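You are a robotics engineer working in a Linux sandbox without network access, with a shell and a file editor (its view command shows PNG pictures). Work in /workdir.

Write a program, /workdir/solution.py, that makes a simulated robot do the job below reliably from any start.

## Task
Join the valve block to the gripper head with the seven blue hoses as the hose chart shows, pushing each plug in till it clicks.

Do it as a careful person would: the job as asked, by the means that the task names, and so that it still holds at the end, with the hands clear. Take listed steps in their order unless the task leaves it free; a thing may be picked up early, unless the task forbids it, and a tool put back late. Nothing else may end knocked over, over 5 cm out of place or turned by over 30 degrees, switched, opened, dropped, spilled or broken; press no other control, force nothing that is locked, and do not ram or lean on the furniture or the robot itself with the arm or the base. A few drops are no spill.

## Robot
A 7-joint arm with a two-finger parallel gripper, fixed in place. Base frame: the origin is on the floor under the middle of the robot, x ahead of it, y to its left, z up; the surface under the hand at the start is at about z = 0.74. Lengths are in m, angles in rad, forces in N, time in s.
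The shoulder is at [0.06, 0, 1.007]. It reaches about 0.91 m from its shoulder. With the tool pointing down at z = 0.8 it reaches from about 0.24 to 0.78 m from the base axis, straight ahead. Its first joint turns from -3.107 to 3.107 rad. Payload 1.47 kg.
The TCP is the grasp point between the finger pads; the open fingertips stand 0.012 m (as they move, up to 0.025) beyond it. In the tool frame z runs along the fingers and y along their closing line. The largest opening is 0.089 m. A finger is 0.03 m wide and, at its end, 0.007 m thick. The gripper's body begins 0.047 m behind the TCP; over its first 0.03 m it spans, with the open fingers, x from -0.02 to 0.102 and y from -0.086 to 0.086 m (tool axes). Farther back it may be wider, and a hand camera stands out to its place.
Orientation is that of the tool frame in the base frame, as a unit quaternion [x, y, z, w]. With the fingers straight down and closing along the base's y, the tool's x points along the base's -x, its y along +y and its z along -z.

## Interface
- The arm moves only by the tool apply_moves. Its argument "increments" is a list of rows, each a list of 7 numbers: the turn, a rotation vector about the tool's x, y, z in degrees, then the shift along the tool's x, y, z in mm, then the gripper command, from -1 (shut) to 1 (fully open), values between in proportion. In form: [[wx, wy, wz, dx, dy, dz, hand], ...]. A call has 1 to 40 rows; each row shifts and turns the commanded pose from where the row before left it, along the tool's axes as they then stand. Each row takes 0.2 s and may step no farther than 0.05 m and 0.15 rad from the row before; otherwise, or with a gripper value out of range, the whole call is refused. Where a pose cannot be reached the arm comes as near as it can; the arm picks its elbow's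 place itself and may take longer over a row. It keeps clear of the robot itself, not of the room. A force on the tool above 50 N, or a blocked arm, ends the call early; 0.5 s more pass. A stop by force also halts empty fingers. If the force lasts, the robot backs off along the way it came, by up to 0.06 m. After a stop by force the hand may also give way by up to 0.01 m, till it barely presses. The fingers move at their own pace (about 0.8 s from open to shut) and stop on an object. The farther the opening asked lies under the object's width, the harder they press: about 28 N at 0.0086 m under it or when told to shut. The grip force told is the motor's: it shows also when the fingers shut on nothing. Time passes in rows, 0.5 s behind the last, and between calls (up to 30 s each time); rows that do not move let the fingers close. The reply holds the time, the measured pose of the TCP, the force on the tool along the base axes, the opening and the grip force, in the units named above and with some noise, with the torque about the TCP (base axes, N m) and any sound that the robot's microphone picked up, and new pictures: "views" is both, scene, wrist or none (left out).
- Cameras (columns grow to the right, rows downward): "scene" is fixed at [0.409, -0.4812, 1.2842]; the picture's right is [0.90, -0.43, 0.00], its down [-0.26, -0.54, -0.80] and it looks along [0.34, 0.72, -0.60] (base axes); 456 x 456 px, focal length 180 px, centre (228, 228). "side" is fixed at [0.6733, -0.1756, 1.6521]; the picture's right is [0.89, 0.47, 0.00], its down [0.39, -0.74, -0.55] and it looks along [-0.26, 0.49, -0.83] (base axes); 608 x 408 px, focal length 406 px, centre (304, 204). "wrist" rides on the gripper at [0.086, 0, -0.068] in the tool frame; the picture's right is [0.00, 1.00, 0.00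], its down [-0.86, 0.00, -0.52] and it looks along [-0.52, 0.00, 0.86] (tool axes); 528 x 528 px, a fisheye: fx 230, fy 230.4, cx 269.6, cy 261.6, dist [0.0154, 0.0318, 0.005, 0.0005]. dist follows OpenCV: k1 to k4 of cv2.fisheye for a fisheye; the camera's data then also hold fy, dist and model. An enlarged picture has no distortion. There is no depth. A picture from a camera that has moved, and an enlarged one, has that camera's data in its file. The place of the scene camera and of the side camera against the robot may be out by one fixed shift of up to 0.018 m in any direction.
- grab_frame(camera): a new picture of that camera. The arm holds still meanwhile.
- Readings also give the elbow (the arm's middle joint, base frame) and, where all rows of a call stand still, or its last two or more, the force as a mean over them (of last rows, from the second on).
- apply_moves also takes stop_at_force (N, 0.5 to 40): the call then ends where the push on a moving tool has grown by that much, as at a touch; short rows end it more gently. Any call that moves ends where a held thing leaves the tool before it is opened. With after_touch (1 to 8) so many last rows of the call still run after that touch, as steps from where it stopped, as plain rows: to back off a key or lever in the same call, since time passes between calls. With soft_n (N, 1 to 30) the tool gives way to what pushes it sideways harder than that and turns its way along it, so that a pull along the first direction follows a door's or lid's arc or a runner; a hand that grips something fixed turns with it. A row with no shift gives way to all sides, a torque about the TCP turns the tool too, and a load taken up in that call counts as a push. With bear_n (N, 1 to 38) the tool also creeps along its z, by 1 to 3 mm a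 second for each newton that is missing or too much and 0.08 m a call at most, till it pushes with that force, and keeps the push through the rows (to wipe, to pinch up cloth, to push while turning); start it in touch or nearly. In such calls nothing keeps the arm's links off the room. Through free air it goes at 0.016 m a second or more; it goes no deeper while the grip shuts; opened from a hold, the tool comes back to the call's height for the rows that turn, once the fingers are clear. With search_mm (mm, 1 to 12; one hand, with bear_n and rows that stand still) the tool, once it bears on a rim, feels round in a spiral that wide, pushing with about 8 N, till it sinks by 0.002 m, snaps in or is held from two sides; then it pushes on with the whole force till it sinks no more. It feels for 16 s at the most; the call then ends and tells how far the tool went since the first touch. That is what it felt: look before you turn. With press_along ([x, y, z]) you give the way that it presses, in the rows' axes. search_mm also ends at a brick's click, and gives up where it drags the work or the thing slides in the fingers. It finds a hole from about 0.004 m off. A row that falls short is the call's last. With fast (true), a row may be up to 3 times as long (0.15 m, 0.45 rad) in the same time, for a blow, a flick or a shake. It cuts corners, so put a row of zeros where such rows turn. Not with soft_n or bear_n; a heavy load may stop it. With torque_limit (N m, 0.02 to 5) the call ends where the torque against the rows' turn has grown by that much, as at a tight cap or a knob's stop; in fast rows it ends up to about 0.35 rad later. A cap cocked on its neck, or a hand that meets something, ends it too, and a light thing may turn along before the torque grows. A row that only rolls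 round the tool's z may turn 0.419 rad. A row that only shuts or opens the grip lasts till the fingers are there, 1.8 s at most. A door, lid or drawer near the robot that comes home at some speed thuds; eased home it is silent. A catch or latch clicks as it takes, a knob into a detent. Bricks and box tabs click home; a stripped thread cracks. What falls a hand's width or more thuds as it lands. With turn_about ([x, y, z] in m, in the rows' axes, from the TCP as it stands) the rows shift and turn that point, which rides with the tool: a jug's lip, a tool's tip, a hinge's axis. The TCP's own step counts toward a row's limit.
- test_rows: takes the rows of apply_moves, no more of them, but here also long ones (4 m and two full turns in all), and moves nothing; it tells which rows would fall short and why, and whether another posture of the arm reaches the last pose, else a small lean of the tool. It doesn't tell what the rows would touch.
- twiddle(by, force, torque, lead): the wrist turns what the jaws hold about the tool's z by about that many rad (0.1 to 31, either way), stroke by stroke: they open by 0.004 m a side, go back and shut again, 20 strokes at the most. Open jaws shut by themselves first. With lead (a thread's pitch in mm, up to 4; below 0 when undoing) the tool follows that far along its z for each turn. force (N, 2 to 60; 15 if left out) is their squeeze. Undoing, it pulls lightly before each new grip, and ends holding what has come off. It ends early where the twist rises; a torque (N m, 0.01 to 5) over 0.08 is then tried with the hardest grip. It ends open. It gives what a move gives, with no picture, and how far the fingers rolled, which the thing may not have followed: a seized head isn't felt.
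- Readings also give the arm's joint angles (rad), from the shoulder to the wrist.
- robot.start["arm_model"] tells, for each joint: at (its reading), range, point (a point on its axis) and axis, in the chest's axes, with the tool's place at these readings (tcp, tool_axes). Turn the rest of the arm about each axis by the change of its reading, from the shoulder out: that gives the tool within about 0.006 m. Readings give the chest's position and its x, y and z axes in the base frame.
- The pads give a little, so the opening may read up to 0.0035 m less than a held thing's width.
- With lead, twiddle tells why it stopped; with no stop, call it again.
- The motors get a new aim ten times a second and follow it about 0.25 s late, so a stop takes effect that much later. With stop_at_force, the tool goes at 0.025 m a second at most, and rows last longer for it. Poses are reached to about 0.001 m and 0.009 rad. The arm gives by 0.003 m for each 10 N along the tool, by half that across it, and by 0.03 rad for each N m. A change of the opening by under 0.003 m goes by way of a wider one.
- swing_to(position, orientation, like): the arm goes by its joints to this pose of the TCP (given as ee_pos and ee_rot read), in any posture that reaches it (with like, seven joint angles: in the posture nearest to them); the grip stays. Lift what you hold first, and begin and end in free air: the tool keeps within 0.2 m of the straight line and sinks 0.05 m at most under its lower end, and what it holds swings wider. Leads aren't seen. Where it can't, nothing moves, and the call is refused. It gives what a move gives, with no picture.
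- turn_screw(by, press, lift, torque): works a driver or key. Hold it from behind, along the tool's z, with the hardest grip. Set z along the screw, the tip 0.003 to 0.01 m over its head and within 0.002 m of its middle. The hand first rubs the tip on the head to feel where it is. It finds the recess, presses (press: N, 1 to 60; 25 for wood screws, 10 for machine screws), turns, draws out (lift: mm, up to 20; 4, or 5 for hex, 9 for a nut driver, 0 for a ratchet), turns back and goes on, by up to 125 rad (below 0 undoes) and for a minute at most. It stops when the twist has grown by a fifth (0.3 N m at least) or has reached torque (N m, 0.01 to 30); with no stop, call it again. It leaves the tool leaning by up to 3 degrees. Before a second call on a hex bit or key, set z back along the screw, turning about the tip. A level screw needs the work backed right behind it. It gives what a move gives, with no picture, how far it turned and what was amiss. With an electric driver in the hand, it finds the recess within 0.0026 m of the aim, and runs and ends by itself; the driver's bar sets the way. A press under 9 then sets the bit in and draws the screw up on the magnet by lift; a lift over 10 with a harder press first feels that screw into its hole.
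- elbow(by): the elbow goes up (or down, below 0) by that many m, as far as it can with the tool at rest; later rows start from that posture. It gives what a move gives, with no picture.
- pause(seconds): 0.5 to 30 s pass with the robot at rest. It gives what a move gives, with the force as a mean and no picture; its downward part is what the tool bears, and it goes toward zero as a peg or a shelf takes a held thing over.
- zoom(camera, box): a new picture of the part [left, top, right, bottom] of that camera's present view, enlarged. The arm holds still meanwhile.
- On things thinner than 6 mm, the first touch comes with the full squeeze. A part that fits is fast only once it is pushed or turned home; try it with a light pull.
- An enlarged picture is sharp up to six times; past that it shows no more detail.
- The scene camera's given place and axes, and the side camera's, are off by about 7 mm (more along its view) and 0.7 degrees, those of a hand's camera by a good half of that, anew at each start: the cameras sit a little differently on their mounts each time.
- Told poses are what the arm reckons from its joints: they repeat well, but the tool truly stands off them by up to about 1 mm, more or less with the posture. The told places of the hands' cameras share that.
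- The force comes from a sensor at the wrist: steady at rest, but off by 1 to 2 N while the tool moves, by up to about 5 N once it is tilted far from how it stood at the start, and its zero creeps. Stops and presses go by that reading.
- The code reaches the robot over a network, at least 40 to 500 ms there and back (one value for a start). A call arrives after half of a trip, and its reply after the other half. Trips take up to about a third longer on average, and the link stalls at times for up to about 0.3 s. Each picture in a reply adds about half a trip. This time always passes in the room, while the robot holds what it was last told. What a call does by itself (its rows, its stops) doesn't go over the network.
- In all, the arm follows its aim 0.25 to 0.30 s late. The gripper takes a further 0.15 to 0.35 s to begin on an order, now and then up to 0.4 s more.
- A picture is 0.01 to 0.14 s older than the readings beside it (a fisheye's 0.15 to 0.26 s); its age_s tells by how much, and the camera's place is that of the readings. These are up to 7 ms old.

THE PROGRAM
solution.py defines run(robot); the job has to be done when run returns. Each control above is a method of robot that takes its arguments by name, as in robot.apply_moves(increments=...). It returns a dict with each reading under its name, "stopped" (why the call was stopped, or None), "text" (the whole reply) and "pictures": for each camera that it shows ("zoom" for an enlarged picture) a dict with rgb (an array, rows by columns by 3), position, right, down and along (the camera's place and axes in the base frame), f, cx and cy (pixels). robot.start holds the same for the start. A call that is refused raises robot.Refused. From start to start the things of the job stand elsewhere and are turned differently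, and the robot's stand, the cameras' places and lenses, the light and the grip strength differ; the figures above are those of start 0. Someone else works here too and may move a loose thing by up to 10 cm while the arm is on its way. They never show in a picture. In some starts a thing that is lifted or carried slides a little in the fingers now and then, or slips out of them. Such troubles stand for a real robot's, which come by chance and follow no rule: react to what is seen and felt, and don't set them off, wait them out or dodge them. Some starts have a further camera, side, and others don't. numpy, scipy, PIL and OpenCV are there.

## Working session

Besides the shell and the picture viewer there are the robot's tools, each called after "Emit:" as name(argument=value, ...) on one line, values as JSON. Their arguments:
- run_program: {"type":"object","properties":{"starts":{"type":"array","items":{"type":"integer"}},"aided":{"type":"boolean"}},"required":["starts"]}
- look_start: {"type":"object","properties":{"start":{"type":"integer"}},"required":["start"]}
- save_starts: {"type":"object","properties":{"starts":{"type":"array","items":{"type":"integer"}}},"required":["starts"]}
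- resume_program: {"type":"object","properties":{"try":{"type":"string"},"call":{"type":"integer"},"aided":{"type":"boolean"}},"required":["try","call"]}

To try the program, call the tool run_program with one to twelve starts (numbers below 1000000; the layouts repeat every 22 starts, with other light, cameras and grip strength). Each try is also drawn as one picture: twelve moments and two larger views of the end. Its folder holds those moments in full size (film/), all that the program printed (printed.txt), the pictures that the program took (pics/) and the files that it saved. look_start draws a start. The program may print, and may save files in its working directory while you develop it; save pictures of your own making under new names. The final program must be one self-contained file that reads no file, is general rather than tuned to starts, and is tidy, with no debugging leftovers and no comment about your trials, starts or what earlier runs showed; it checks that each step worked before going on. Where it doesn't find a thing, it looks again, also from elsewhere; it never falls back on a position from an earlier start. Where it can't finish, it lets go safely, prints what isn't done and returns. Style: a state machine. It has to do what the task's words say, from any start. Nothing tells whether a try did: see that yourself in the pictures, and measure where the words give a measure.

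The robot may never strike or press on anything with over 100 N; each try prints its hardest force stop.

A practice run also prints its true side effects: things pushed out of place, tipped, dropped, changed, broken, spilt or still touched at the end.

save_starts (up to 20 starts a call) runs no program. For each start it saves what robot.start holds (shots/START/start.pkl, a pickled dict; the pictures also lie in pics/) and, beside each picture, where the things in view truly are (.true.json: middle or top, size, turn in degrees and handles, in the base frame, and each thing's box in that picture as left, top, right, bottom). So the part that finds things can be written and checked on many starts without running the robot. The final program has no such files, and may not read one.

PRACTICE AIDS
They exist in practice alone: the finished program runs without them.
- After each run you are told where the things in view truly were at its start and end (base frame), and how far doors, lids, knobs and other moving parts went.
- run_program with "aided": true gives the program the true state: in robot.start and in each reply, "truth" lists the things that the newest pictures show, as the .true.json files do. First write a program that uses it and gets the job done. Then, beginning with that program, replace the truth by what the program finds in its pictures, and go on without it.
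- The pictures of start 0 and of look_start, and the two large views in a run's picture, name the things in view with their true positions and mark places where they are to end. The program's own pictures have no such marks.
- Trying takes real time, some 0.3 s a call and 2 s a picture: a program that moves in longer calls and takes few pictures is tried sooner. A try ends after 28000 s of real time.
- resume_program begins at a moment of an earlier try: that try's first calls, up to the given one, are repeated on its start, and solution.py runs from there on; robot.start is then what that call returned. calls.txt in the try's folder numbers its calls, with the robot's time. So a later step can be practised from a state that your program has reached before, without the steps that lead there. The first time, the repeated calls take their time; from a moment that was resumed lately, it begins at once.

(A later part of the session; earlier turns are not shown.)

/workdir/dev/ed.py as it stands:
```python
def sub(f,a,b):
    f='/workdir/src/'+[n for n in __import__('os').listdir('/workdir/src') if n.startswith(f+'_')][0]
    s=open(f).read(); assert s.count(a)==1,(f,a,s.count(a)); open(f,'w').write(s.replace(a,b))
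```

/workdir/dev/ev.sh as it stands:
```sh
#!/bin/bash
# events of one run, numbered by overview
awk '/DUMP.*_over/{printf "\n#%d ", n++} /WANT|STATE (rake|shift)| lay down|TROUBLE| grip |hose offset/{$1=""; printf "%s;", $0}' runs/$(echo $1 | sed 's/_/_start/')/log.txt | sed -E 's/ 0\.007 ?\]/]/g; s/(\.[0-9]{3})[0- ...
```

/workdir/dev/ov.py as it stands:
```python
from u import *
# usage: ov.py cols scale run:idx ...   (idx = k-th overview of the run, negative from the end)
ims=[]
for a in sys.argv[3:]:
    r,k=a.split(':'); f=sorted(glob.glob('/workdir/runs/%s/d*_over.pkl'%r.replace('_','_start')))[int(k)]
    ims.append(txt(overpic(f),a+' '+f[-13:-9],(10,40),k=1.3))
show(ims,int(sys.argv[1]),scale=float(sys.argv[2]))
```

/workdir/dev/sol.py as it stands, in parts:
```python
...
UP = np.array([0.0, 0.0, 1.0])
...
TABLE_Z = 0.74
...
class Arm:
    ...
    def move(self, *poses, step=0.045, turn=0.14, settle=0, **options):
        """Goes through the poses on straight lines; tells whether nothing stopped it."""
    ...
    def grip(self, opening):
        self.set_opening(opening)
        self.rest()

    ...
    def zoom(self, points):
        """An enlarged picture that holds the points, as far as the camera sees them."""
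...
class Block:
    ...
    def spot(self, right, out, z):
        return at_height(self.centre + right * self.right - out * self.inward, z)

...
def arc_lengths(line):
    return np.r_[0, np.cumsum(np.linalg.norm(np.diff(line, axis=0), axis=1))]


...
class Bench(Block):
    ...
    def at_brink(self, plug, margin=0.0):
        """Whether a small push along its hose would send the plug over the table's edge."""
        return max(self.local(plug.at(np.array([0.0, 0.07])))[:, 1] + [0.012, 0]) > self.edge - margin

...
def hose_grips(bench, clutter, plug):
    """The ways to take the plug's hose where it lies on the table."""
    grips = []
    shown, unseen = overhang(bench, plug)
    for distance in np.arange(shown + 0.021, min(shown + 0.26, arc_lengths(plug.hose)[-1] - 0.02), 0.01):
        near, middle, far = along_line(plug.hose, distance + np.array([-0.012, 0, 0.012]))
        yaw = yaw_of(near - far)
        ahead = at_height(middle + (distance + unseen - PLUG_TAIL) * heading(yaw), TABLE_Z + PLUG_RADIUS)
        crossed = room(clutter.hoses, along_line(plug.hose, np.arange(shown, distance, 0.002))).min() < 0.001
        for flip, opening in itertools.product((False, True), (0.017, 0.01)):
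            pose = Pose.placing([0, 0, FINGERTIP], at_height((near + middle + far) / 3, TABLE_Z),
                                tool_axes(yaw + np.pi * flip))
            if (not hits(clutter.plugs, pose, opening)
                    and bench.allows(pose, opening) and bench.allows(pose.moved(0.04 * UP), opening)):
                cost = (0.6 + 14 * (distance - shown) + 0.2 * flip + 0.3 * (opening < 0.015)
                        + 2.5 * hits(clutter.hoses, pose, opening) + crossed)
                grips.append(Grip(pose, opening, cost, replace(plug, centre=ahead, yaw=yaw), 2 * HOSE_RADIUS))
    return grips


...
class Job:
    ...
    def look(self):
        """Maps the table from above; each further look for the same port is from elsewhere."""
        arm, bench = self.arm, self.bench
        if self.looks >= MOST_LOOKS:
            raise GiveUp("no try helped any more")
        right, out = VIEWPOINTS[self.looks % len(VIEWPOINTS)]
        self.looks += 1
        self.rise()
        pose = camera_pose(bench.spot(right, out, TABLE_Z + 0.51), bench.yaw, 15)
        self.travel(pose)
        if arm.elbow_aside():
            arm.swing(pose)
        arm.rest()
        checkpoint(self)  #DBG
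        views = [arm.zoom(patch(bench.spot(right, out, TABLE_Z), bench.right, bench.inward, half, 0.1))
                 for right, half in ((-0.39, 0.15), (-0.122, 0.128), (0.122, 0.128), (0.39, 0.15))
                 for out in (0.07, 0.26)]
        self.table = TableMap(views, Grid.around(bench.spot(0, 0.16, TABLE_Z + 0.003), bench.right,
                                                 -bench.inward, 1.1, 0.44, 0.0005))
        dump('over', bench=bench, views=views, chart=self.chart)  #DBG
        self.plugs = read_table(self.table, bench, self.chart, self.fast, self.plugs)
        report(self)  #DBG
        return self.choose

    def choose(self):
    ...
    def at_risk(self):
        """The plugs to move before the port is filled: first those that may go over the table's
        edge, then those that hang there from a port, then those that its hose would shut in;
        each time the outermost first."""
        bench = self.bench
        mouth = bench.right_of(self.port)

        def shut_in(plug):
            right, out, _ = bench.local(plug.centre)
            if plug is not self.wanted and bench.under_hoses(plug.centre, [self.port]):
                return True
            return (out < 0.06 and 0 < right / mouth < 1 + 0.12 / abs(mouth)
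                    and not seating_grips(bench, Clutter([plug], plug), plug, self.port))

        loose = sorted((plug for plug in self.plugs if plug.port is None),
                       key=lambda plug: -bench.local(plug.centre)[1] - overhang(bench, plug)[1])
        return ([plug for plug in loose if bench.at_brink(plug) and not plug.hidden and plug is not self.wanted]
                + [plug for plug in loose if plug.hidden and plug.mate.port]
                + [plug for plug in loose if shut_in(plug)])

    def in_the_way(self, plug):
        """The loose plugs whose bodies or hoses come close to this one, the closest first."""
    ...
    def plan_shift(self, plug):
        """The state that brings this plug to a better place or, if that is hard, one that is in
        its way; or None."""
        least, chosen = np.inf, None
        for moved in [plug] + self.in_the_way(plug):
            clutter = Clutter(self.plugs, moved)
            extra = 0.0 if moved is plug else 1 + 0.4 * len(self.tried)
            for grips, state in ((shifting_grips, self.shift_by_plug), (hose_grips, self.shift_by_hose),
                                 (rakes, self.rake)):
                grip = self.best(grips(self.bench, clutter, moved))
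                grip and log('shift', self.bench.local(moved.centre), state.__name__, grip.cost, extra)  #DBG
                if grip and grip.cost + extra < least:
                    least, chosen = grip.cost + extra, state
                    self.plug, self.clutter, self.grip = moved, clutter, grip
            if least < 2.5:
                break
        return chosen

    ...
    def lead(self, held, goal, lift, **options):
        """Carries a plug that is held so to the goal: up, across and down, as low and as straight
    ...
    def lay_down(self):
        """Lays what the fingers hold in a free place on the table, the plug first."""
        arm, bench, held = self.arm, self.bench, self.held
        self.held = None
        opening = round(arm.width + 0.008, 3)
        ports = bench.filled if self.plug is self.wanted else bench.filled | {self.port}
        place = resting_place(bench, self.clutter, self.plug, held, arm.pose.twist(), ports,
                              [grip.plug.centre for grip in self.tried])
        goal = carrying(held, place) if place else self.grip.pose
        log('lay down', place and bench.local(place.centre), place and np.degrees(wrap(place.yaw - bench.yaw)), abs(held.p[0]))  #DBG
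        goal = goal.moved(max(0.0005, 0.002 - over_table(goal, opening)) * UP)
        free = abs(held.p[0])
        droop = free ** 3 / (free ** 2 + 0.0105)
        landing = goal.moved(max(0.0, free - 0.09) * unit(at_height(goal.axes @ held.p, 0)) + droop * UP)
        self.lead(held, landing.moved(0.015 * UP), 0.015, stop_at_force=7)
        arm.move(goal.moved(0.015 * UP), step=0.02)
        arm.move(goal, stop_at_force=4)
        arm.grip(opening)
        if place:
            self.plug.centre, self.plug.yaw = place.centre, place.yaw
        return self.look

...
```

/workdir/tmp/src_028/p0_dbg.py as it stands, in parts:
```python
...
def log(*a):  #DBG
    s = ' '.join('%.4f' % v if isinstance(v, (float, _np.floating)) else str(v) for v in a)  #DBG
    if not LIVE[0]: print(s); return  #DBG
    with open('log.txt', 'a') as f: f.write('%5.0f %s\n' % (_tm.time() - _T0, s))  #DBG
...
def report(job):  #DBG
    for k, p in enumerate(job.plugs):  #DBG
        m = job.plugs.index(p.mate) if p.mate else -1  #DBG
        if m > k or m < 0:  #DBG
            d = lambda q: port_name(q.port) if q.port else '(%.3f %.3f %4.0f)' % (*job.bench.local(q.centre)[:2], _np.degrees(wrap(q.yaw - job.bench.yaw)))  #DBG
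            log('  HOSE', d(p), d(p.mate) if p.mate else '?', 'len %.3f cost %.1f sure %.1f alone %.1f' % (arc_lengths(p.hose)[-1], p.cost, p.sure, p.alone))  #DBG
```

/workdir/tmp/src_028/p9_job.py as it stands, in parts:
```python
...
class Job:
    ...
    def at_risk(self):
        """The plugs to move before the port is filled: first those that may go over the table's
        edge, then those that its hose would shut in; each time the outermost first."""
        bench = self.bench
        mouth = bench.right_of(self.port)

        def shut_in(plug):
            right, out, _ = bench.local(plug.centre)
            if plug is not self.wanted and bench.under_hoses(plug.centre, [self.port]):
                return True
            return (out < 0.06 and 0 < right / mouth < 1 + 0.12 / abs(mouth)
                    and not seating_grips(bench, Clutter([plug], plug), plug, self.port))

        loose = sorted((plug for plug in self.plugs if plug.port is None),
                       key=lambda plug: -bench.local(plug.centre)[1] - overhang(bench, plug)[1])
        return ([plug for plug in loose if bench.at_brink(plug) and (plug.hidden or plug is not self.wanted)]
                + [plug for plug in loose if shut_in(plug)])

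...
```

View /workdir/tmp/a.png

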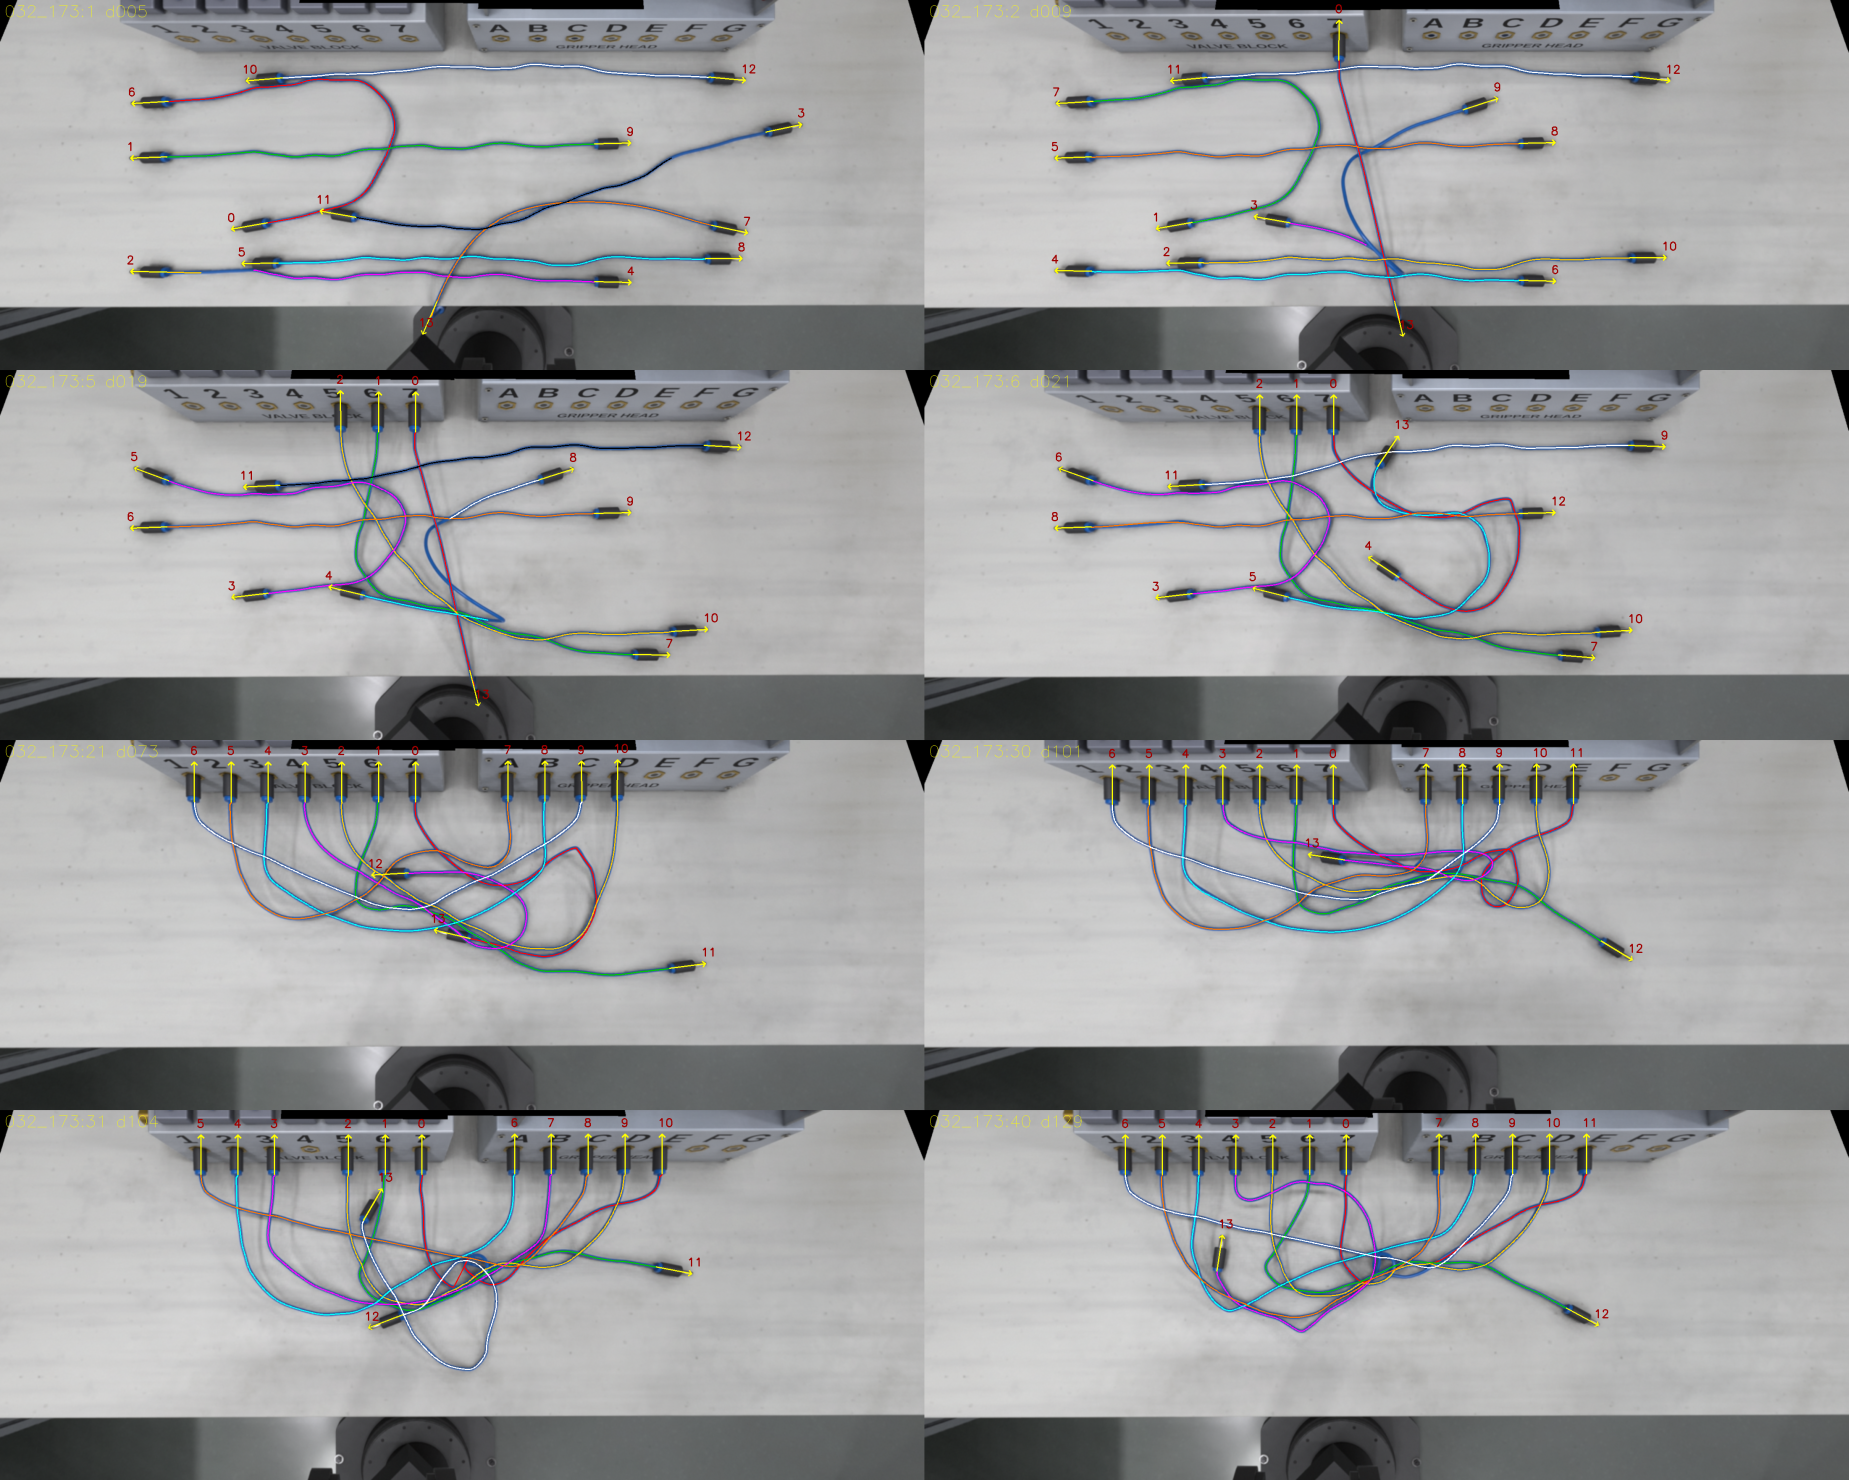

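```bash
cd /workdir; for r in 019_85 020_107 030_2021; do dev/ev.sh $r 0 4 | cut -c1-250; done; cd dev; python3 ov.py 2 0.42 019_85:1 019_85:2 019_85:3 020_107:1 020_107:2 020_107:3 030_2021:1 030_2021:2 >/dev/null
```

```text
#0  WANT 7 [-0.038 0.317 0.002 ] 21.510; shift_by_hose; hose offset 0.000 0.496; TROUBLE the fingers met something;
#1  WANT 7 [-0.037 0.317 0.002 ] 23.953; shift_by_hose; hose offset -0.000 0.490; lay down [-0.237 0.16] 87.031 0.170;
#2  WANT 7 [-0.036 0.251 0.002 ] 6.000; shift_by_hose; hose offset 0.002 0.365; lay down [-0.336 0.2] 89.909 0.342;
#3  WANT 7 [-0.143 0.195] 34.878; shift_by_plug; grip 0.300 0.026 [5.566 0. ] 0.003; lay down [0.142 0.16] -89.653 0.010;
#4  WANT 7 [-0.142 0.195] 34.937; grip -0.034 0.026 [7. 0.] 0.001;

#0  WANT 7 [-0.037 0.316 0.002 ] 14.812; shift_by_hose; hose offset 0.001 0.492; TROUBLE the fingers met something;
#1  WANT 7 [-0.036 0.316 0.002 ] 23.953; shift_by_hose; hose offset -0.000 0.528; lay down [-0.236 0.16] 86.926 0.171;
#2  WANT 7 [-0.106 0.159] 12.853; shift_by_plug; grip 0.475 0.026 [0.694 0. ] 0.004; lay down [0.163 0.17] -111.705 0.010;
#3  WANT 7 [-0.107 0.160] 31.843; grip -0.034 0.026 [7. 0.] 0.001;
#4  WANT 6 [-0.145 0.197] 32.846; grip -0.034 0.026 [7. 0.] 0.001;

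#0  WANT 7 [-0.037 0.318 0.002 ] 14.689; shift_by_hose; hose offset 0.001 0.448; TROUBLE the fingers met something;
#1  WANT 7 [-0.035 0.318 0.002 ] 24.447; shift_by_hose; hose offset 0.001 0.443; TROUBLE the fingers met something;
#2  WANT 7 [-0.033 0.316 0.002 ] 24.053; shift_by_hose; hose offset 0.002 0.427; lay down [-0.233 0.16] 86.592 0.263;
#3  WANT 7 [-0.148 0.213] 23.459; shift_by_hose; hose offset -0.002 0.425; lay down [-0.430 0.08] 66.600 0.342;
#4  WANT 7 [-0.149 0.213] 25.368; grip -0.034 0.026 [7. 0.] 0.001;
```

View /workdir/tmp/a.png

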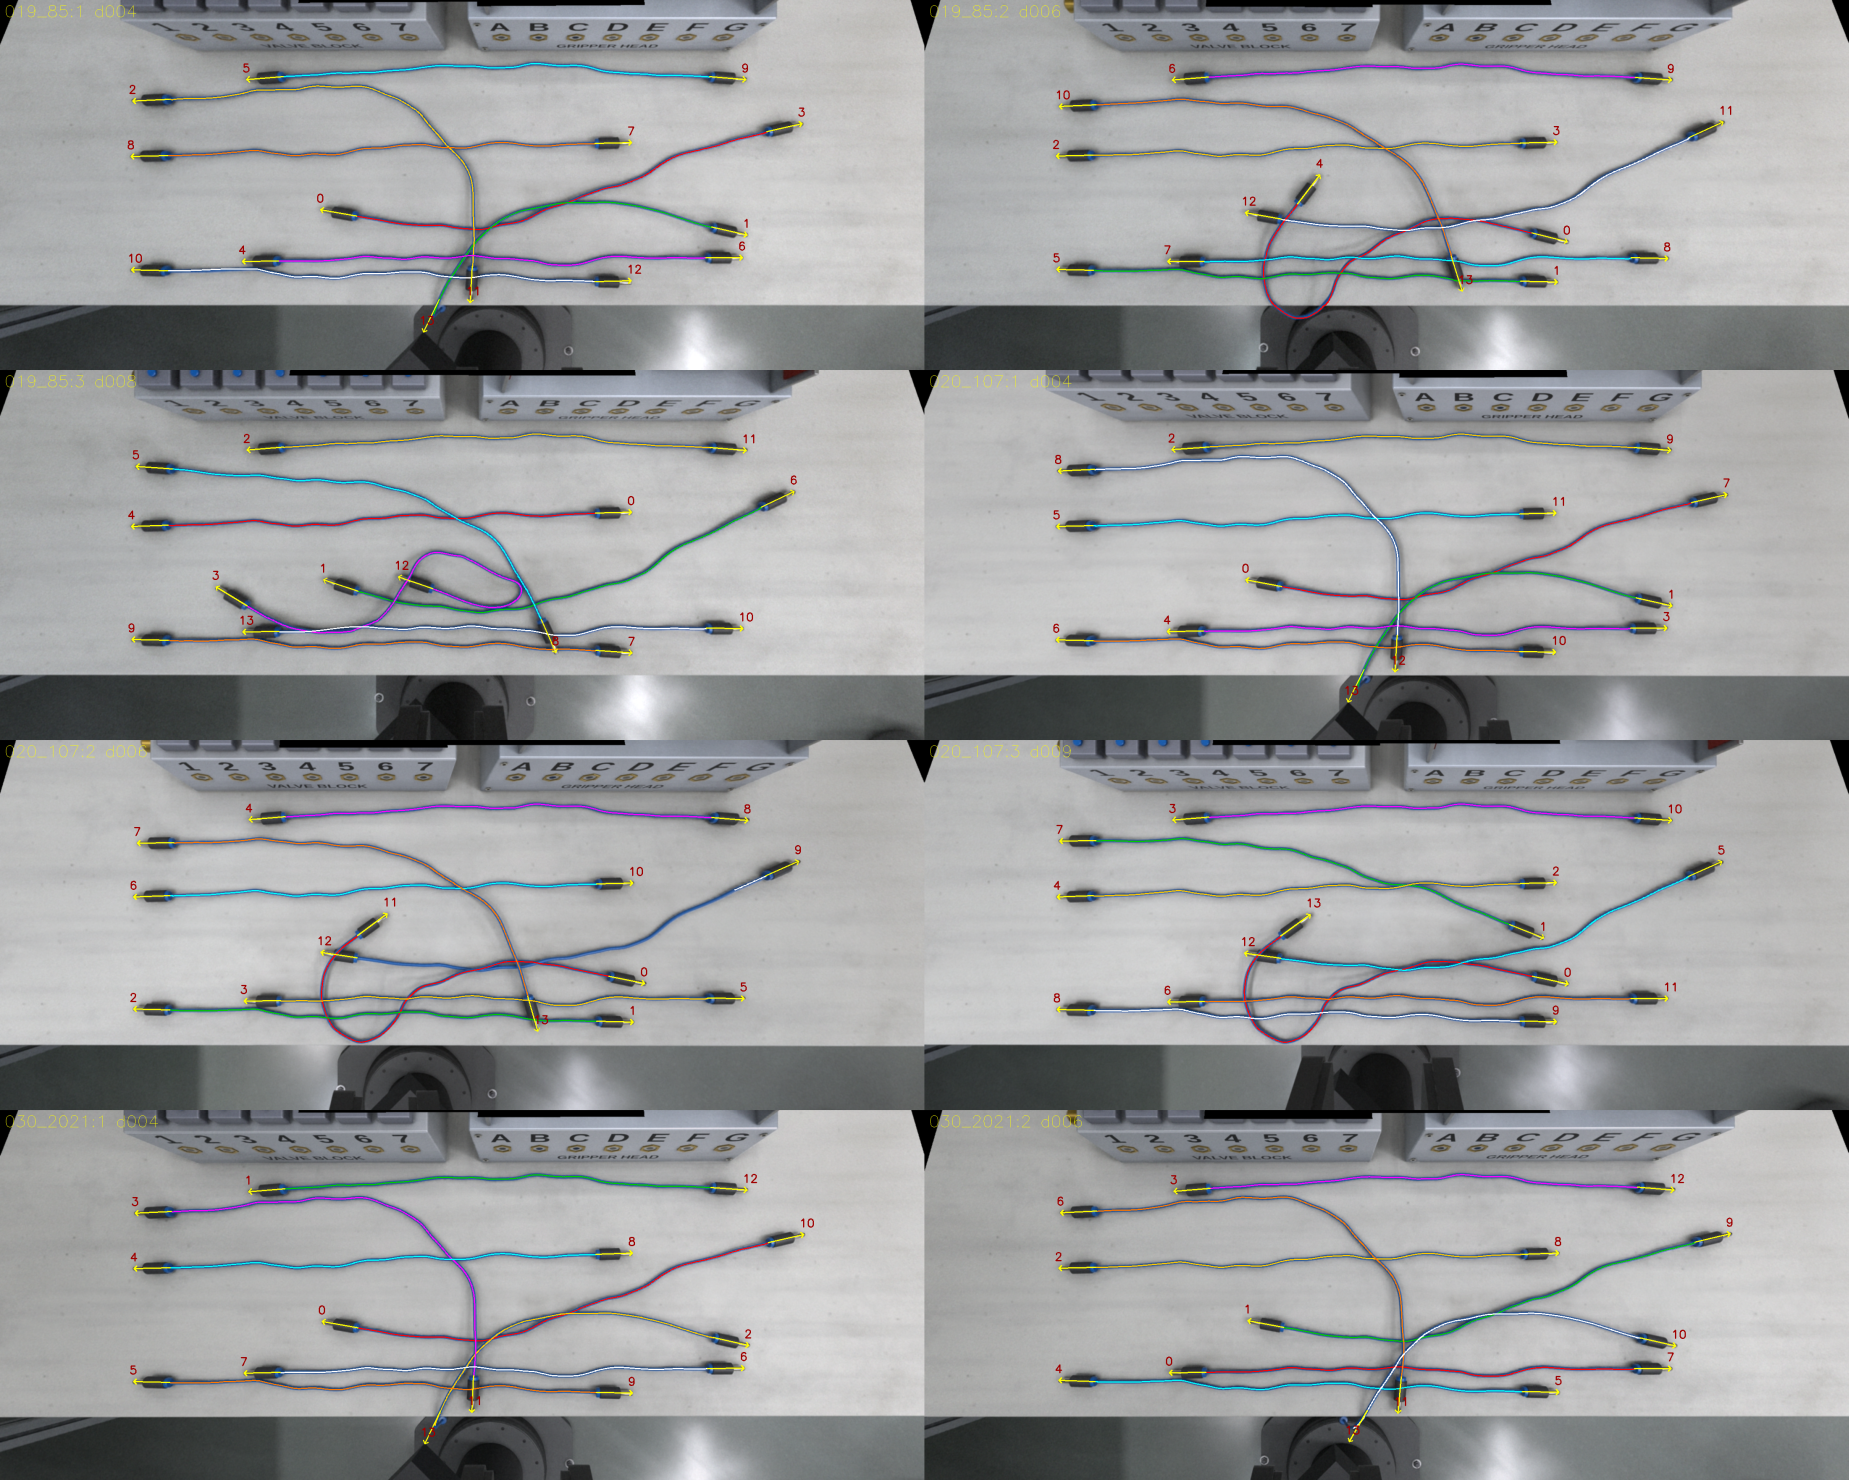

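```bash
cd /workdir; cat src/p0_dbg.py; sed -n '/^class Arm/,$p' src/p1_base.py; grep -n "def along_line" -A6 src/*.py; cat dev/ed.py
```

```text
import pickle as _pk, time as _tm, numpy as _np  #DBG
_np.set_printoptions(precision=4, suppress=True, linewidth=220)  #DBG
_T0 = _tm.time(); _N = [0]; LIVE = [False]  #DBG
def log(*a):  #DBG
    s = ' '.join('%.4f' % v if isinstance(v, (float, _np.floating)) else str(v) for v in a)  #DBG
    if not LIVE[0]: print(s); return  #DBG
    with open('log.txt', 'a') as f: f.write('%5.0f %s\n' % (_tm.time() - _T0, s))  #DBG
def _plain(o):  #DBG
    if isinstance(o, (list, tuple)): return type(o)(_plain(v) for v in o)  #DBG
    if isinstance(o, dict): return {k: _plain(v) for k, v in o.items()}  #DBG
    if hasattr(o, '__dict__') and not callable(o): return {'__c': type(o).__name__, **{k: _plain(v) for k, v in o.__dict__.items() if k not in ('smooth', 'robot', 'mate')}}  #DBG
    return o  #DBG
def dump(name, **k):  #DBG
    if not LIVE[0]: return  #DBG
    _N[0] += 1; n = 'd%03d_%s.pkl' % (_N[0], name); _pk.dump(_plain(k), open(n, 'wb')); log('DUMP', n)  #DBG
def _unplain(o):  #DBG
    if isinstance(o, (list, tuple)): return type(o)(_unplain(v) for v in o)  #DBG
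    if isinstance(o, dict):  #DBG
        d = {k: _unplain(v) for k, v in o.items() if k != '__c'}  #DBG
        if '__c' not in o: return d  #DBG
        c = globals()[o['__c']]; x = c.__new__(c); x.__dict__.update(d); return x  #DBG
    return o  #DBG
def checkpoint(job):  #DBG
    log('CHECKPOINT t', job.arm.reply['t'])  #DBG
    dump('state', bench=job.bench, chart=job.chart, fast=list(job.fast), mount=job.arm.mount, t=job.arm.reply['t'])  #DBG
RESUME = None  #DBG
def resume(job):  #DBG
    if RESUME is None or job.robot.start['t'] < 1: return None  #DBG
    d = _unplain(_pk.loads(bytes.fromhex(RESUME)))  #DBG
    job.bench, job.chart = d['bench'], d['chart']; job.fast = set(d['fast']); job.arm.mount[:] = d['mount']; job.arm.set_opening(job.arm.width)  #DBG
    return job.look  #DBG
def report(job):  #DBG
    for k, p in enumerate(job.plugs):  #DBG
        m = job.plugs.index(p.mate) if p.mate else -1  #DBG
        if m > k or m < 0:  #DBG
            d = lambda q: port_name(q.port) if q.port else '(%.3f %.3f %4.0f)' % (*job.bench.local(q.centre)[:2], _np.degrees(wrap(q.yaw - job.bench.yaw)))  #DBG
            log('  HOSE', d(p), d(p.mate) if p.mate else '?', 'len %.3f cost %.1f sure %.1f alone %.1f' % (arc_lengths(p.hose)[-1], p.cost, p.sure, p.alone))  #DBG
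class Arm:
    """Moves by poses of the base frame, and takes the wrist camera's pictures."""

    def __init__(self, robot):
        self.robot = robot
        self.mount = np.zeros(6)
        self.hand = 1.0
        self.clicked = False
        self.note(robot.start)
        self.first_view = View(robot.start["pictures"]["wrist"], self.mount)
        told = self.first_view.told
        self.camera = Pose(self.pose.to_local(told.p), self.pose.axes.T @ told.axes)

    def note(self, reply):
        self.pose = Pose(np.array(reply["ee_pos"], float),
                         Rotation.from_quat(reply["ee_rot"]).as_matrix())
        self.width = reply["width"]
        self.force = np.array(reply.get("mean force", reply["contact_force"]), float)
        self.reply = reply
        self.clicked |= any(word in str(reply.get("heard", "")) for word in ("snap", "click"))
        log('   .', reply['t'], self.pose.p, 'F', self.force, 'w', self.width, np.round(reply['joint angles'], 1), reply.get('heard', ''), reply.get('the tool went since the first touch', ''), (reply['stopped'] or '')[:70])  #DBG
        return reply

    def set_opening(self, opening):
        """The opening that the next rows ask for."""
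        self.hand = float(np.clip(2 * opening / FULL_OPENING - 1, -1, 1))

    def still_rows(self, count):
        return [[0.0] * 6 + [self.hand] for _ in range(count)]

    def rows(self, poses, step, turn):
        rows, here = [], self.pose
        for pose in poses:
            rotvec = Rotation.from_matrix(here.axes.T @ pose.axes).as_rotvec()
            shift = pose.p - here.p
            count = int(max(np.linalg.norm(shift) / step, np.linalg.norm(rotvec) / turn)) + 1
            for k in range(count):
                axes = here.axes @ turned(rotvec * k / count)
                row = np.r_[np.degrees(rotvec), 1000 * shift @ axes] / count
                rows.append(row.tolist() + [self.hand])
            here = pose
        return rows

    def move(self, *poses, step=0.045, turn=0.14, settle=0, **options):
        """Goes through the poses on straight lines; tells whether nothing stopped it."""
        rows = self.rows(poses, step, turn) + self.still_rows(settle)
        for first in range(0, len(rows), 40):
            reply = self.robot.apply_moves(increments=rows[first:first + 40], **options)
            if self.note(reply)["stopped"]:
                return False
        return True

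    def press(self, push, rows, **options):
        """Goes through the rows while bearing on what is ahead with this force (a vector)."""
        self.note(self.robot.apply_moves(increments=rows, bear_n=float(np.linalg.norm(push)),
                                         press_along=(unit(push) @ self.pose.axes).tolist(), **options))

    def swing(self, pose):
        """Goes there through free air, ending with the elbow up."""
        like = [bearing(pose.p), 0.0, 0.0, 1.8, 0.0, 1.0, -float(pose.twist())]
        try:
            self.note(self.robot.swing_to(
                position=pose.p.tolist(), like=like,
                orientation=Rotation.from_matrix(pose.axes).as_quat().tolist()))
        except self.robot.Refused:
            log('swing refused', __import__('sys').exc_info()[1])  #DBG
            self.move(*turning_path(self.pose, pose))

    def elbow_aside(self):
        return abs(self.reply["joint angles"][2]) > 0.25

    def grip(self, opening):
        self.set_opening(opening)
        self.rest()

    def rest(self, rows=1):
        self.note(self.robot.apply_moves(increments=self.still_rows(rows)))

    def picture(self):
        return View(self.robot.grab_frame(camera="wrist")["pictures"]["wrist"], self.mount)

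    def zoom(self, points):
        """An enlarged picture that holds the points, as far as the camera sees them."""
        lens = self.first_view
        local = self.camera.to_local(self.pose.to_local(np.reshape(points, (-1, 3))))
        local = (local - self.mount[:3]) @ turned(self.mount[3:])
        flat = np.clip(local[:, :2] / np.maximum(local[:, 2:], 1e-3), -2.2, 2.2)
        low, high = flat.min(0), flat.max(0)
        # The enlargement spans the box's undistorted corners: find the box that gives this span.
        wanted = np.r_[low, high]
        rough = lens.pixels_of_local(np.c_[flat, np.ones(len(flat))])
        rough = np.r_[rough.min(0), rough.max(0)]

        def miss(box):
            corners = lens.slopes(box[[[0, 1], [2, 1], [0, 3], [2, 3]]])
            return np.r_[np.r_[corners.min(0), corners.max(0)] - wanted, 2e-4 * (box - rough)]

        sides = least_squares(miss, rough, max_nfev=15).x
        size = lens.rgb.shape[0]
        start = np.clip(np.floor(sides[:2]), 0, size - 24)
        end = np.clip(np.ceil(sides[2:]) + 1, start + 24, size)
        reply = self.robot.zoom(camera="wrist", box=[int(v) for v in (*start, *end)])
        return View(reply["pictures"]["zoom"], self.mount)


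def turning_path(start, end, least=1):
    """Poses from start to end that keep the last joint off its stops."""
    swept = end.twist() - start.twist() + wrap(bearing(end.p) - bearing(start.p))
    lean = Rotation.from_matrix(start.axes.T @ turned(-swept * UP) @ end.axes).as_rotvec()
    count = max(int(abs(swept) / 1.2) + 1, least)
    return [Pose(start.p + (end.p - start.p) * k,
                 turned(k * swept * UP) @ start.axes @ turned(k * lean))
            for k in np.arange(1, count + 1) / count]


def patch(centre, right, down, half_width, half_height):
    """The corners of a rectangle."""
    return np.array([centre + a * half_width * right + b * half_height * down
                     for a in (-1, 1) for b in (-1, 1)])
src/p5_hoses.py:7:def along_line(line, distances):
src/p5_hoses.py-8-    lengths = arc_lengths(line)
src/p5_hoses.py-9-    return np.stack([np.interp(distances, lengths, column) for column in line.T], axis=-1)
src/p5_hoses.py-10-
src/p5_hoses.py-11-
src/p5_hoses.py-12-def find_strands(table, plugs):
src/p5_hoses.py-13-    """The gleam along each hose, as lines of cells.  It breaks off under another hose."""
def sub(f,a,b):
    f='/workdir/src/'+[n for n in __import__('os').listdir('/workdir/src') if n.startswith(f+'_')][0]
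    s=open(f).read(); assert s.count(a)==1,(f,a,s.count(a)); open(f,'w').write(s.replace(a,b))
```

```bash
cd /workdir/dev; python3 - <<'E'
from ed import sub
sub('p9','''        """The plugs to move before the port is filled: first those that may go over the table's
        edge, then those that hang there from a port, then those that its hose would shut in;
        each time the outermost first."""''','''        """The plugs to move before the port is filled: first those that may go over the table's
        edge, then those that its hose would shut in; each time the outermost first."""''')
sub('p9','''        return ([plug for plug in loose if bench.at_brink(plug) and not plug.hidden and plug is not self.wanted]
                + [plug for plug in loose if plug.hidden and plug.mate.port]
''','''        return ([plug for plug in loose if bench.at_brink(plug) and (plug.hidden or plug is not self.wanted)]
''')
sub('p9','''        for moved in [plug] + self.in_the_way(plug):''','''        # What lies against a hanging hose may be all that holds it.
        for moved in [plug] + self.in_the_way(plug) * (not plug.hidden):''')
sub('p6','''    for distance in np.arange(shown + 0.021, min(shown + 0.26, arc_lengths(plug.hose)[-1] - 0.02), 0.01):''',
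'''    first = max(shown + 0.003, 0.021 - unseen)
    for distance in np.arange(first, min(shown + 0.26, arc_lengths(plug.hose)[-1] - 0.02), 0.01):''')
sub('p9','''        self.lead(held, landing.moved(0.015 * UP), 0.015, stop_at_force=7)
        arm.move(goal.moved(0.015 * UP), step=0.02)
        arm.move(goal, stop_at_force=4)
        arm.grip(opening)
''','''        free > 0.07 and peek(self, 'a')  #DBG
        self.lead(held, landing.moved(0.015 * UP), 0.015, stop_at_force=7)
        free > 0.07 and peek(self, 'b')  #DBG
        arm.move(goal.moved(0.015 * UP), step=0.02)
        arm.move(goal, stop_at_force=4)
        free > 0.07 and peek(self, 'c')  #DBG
        arm.grip(opening)
''')
sub('p9','''        report(self)  #DBG
''','''        report(self)  #DBG
        if STOP and len(self.fast) >= STOP: return None  #DBG
''')
open('/workdir/src/p0_dbg.py','a').write('''STOP = 1  #DBG
def peek(job, tag):  #DBG
    from PIL import Image as _I  #DBG
    _N[0] += 1  #DBG
    for cam in ('scene',):  #DBG
        c = job.robot.start['pictures'].get(cam)  #DBG
        if c is None: continue  #DBG
        d = job.bench.spot(-0.08, 0.22, TABLE_Z + 0.03) - _np.array(c['position'])  #DBG
        z = d @ c['along']; u = c['cx'] + c['f'] * (d @ c['right']) / z; v = c['cy'] + c['f'] * (d @ c['down']) / z; h = c['f'] * 0.3 / z  #DBG
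        H, W = c['rgb'].shape[:2]  #DBG
        try: _I.fromarray(job.robot.zoom(camera=cam, box=[int(max(0, u - h)), int(max(0, v - h)), int(min(W, u + h)), int(min(H, v + h))])['pictures']['zoom']['rgb']).save('peek%03d_%s_%s.png' % (_N[0], tag, cam))  #DBG
        except Exception as e: log('peek', e)  #DBG
''')
E
cd ..; dev/build.sh dev; dev/build.sh lib; cat dev/t31.py; cat dev/t14.py
```

```text
built 2154
built 2154
from u import *
import multiprocessing as mp
def one(x):
    f,bench,plugs,eye=x
    j=Job.__new__(Job); j.bench=bench; j.chart=CH; j.tried=[]; j.looks=3; j.plugs=plugs; j.fast=set(bench.filled); j.grip=None
    s=j.choose(); g=j.grip
    return '%s %s %s'%(f[14:-9],s.__name__, g and '%s c%.2f o%.3f %s'%(np.round(g.pose.p,3),g.cost,g.opening,np.round(np.degrees(np.arcsin(g.pose.axes[2,:2])))+0))
if __name__=='__main__':
    r=pickle.load(open('/workdir/tmp/tables.pkl','rb'))
    with mp.Pool(6) as p: print('\n'.join(p.map(one,r)),file=sys.stderr)
from u import *
# t14.py run:idx ... -> what choose does
for a in sys.argv[1:]:
    r,k=a.split(':'); f=sorted(glob.glob('/workdir/runs/%s/d*_over.pkl'%r.replace('_','_start')))[int(k)]
    print('=====',a); j=fakejob(ld(f)); t=time.time(); s=j.choose(); b=j.bench
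    print(s.__name__,'%.1fs'%(time.time()-t),end=' ')
    if s.__name__.startswith('shift'):
        g=j.grip; held=in_hand(g.pose,g.plug); t=time.time()
        p=resting_place(b,j.clutter,j.plug,held,g.pose.twist(),b.filled if j.plug is j.wanted else b.filled|{j.port},[g.plug.centre])
        print('grip at',b.local(g.pose.p),g.width,'d %.3f'%held.p[0],'->',p and b.local(p.centre),p and round(np.degrees(wrap(p.yaw-b.yaw))),'%.1fs'%(time.time()-t),end='')
    print()
```

```bash
cd /workdir/dev; python3 t14.py 032_2021:0 032_129:0 032_151:0 032_173:0 032_195:0 020_108:0 019_86:0 018_64:0 032_173:2 2>&1 | grep -v HOSE | cut -c1-200
```

```text
===== 032_2021:0
plugs 0 13 [(0.98, 0.75), (0.99, 0.66)]
WANT 7 [0.3177 0.212  0.007 ] 16.5752
shift [-0.0379  0.3182  0.002 ] shift_by_hose 0.6420 0.0000
shift_by_hose 0.5s grip at [-0.0259  0.2934  0.025 ] 0.004 d 0.153 -> [-0.2379  0.16    0.007 ] 87 0.3s
===== 032_129:0
plugs 0 13 [(1.0, 0.67), (0.99, 0.64)]
WANT 7 [-0.3673  0.0633  0.007 ] 8.0638
shift [0.0074 0.2736 0.007 ] shift_by_plug 0.7000 0.0000
shift [0.0074 0.2736 0.007 ] shift_by_hose 2.7940 0.0000
shift_by_plug 0.7s grip at [0.0038 0.2979 0.0263] 0.006 d 0.024 -> [-0.2526  0.2     0.007 ] 127 0.2s
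===== 032_151:0
plugs 0 13 [(1.0, 0.77), (0.99, 0.7)]
WANT 7 [0.3202 0.2122 0.007 ] 15.6702
shift [-0.0366  0.3158  0.002 ] shift_by_hose 0.6420 0.0000
shift_by_hose 0.2s grip at [-0.0244  0.2912  0.025 ] 0.004 d 0.153 -> [-0.2366  0.16    0.007 ] 87 0.2s
===== 032_173:0
plugs 0 13 [(1.0, 0.68), (1.0, 0.6)]
WANT 7 [0.3164 0.2109 0.007 ] 1.3791
shift [-0.0388  0.318   0.002 ] shift_by_hose 0.6420 0.0000
shift_by_hose 0.3s grip at [-0.0269  0.2933  0.025 ] 0.004 d 0.153 -> [-0.2388  0.16    0.007 ] 87 0.3s
===== 032_195:0
plugs 0 13 [(0.99, 0.77), (1.0, 0.69)]
WANT 7 [0.3187 0.2126 0.007 ] 15.9320
shift [-0.0381  0.3183  0.002 ] shift_by_hose 0.6420 0.0000
shift_by_hose 0.2s grip at [-0.0259  0.2936  0.025 ] 0.004 d 0.153 -> [-0.2381  0.16    0.007 ] 87 0.2s
===== 020_108:0
plugs 0 14 [(1.0, 0.55), (1.0, 0.53)]
WANT 7 [0.0496 0.3127 0.007 ] 30.7495
shift [0.0496 0.3127 0.007 ] shift_by_plug 0.2000 0.0000
shift [0.0496 0.3127 0.007 ] shift_by_hose 1.0940 0.0000
shift_by_plug 0.6s grip at [0.0451 0.3027 0.0263] 0.014 d -0.011 -> [-0.1504  0.08    0.007 ] 82 0.2s
===== 019_86:0
plugs 0 14 [(1.0, 0.56), (0.98, 0.55)]
WANT 7 [0.0507 0.3121 0.007 ] 24.6849
shift [0.0507 0.3121 0.007 ] shift_by_plug 0.2000 0.0000
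shift [0.0507 0.3121 0.007 ] shift_by_hose 1.0940 0.0000
shift_by_plug 0.7s grip at [0.0461 0.3021 0.0263] 0.014 d -0.011 -> [-0.1493  0.08    0.007 ] 82 0.2s
===== 018_64:0
plugs 0 14 [(1.0, 0.51), (0.98, 0.55)]
WANT 7 [0.0478 0.3119 0.007 ] 25.2605
shift [0.0478 0.3119 0.007 ] shift_by_plug 0.2000 0.0000
shift [0.0478 0.3119 0.007 ] shift_by_hose 1.0940 0.0000
shift_by_plug 0.8s grip at [0.0434 0.3019 0.0263] 0.014 d -0.011 -> [-0.1522  0.08    0.007 ] 82 0.2s
===== 032_173:2
plugs 1 12 [(0.96, 0.77), (1.0, 0.46)]
WANT 6 [-0.2379  0.2527  0.007 ] 16.4548
shift [0.0148 0.3197 0.002 ] shift_by_hose 0.8420 0.0000
shift_by_hose 0.5s grip at [0.0081 0.293  0.025 ] 0.004 d -0.249 -> [0.3148 0.2    0.007 ] -105 0.3s
```

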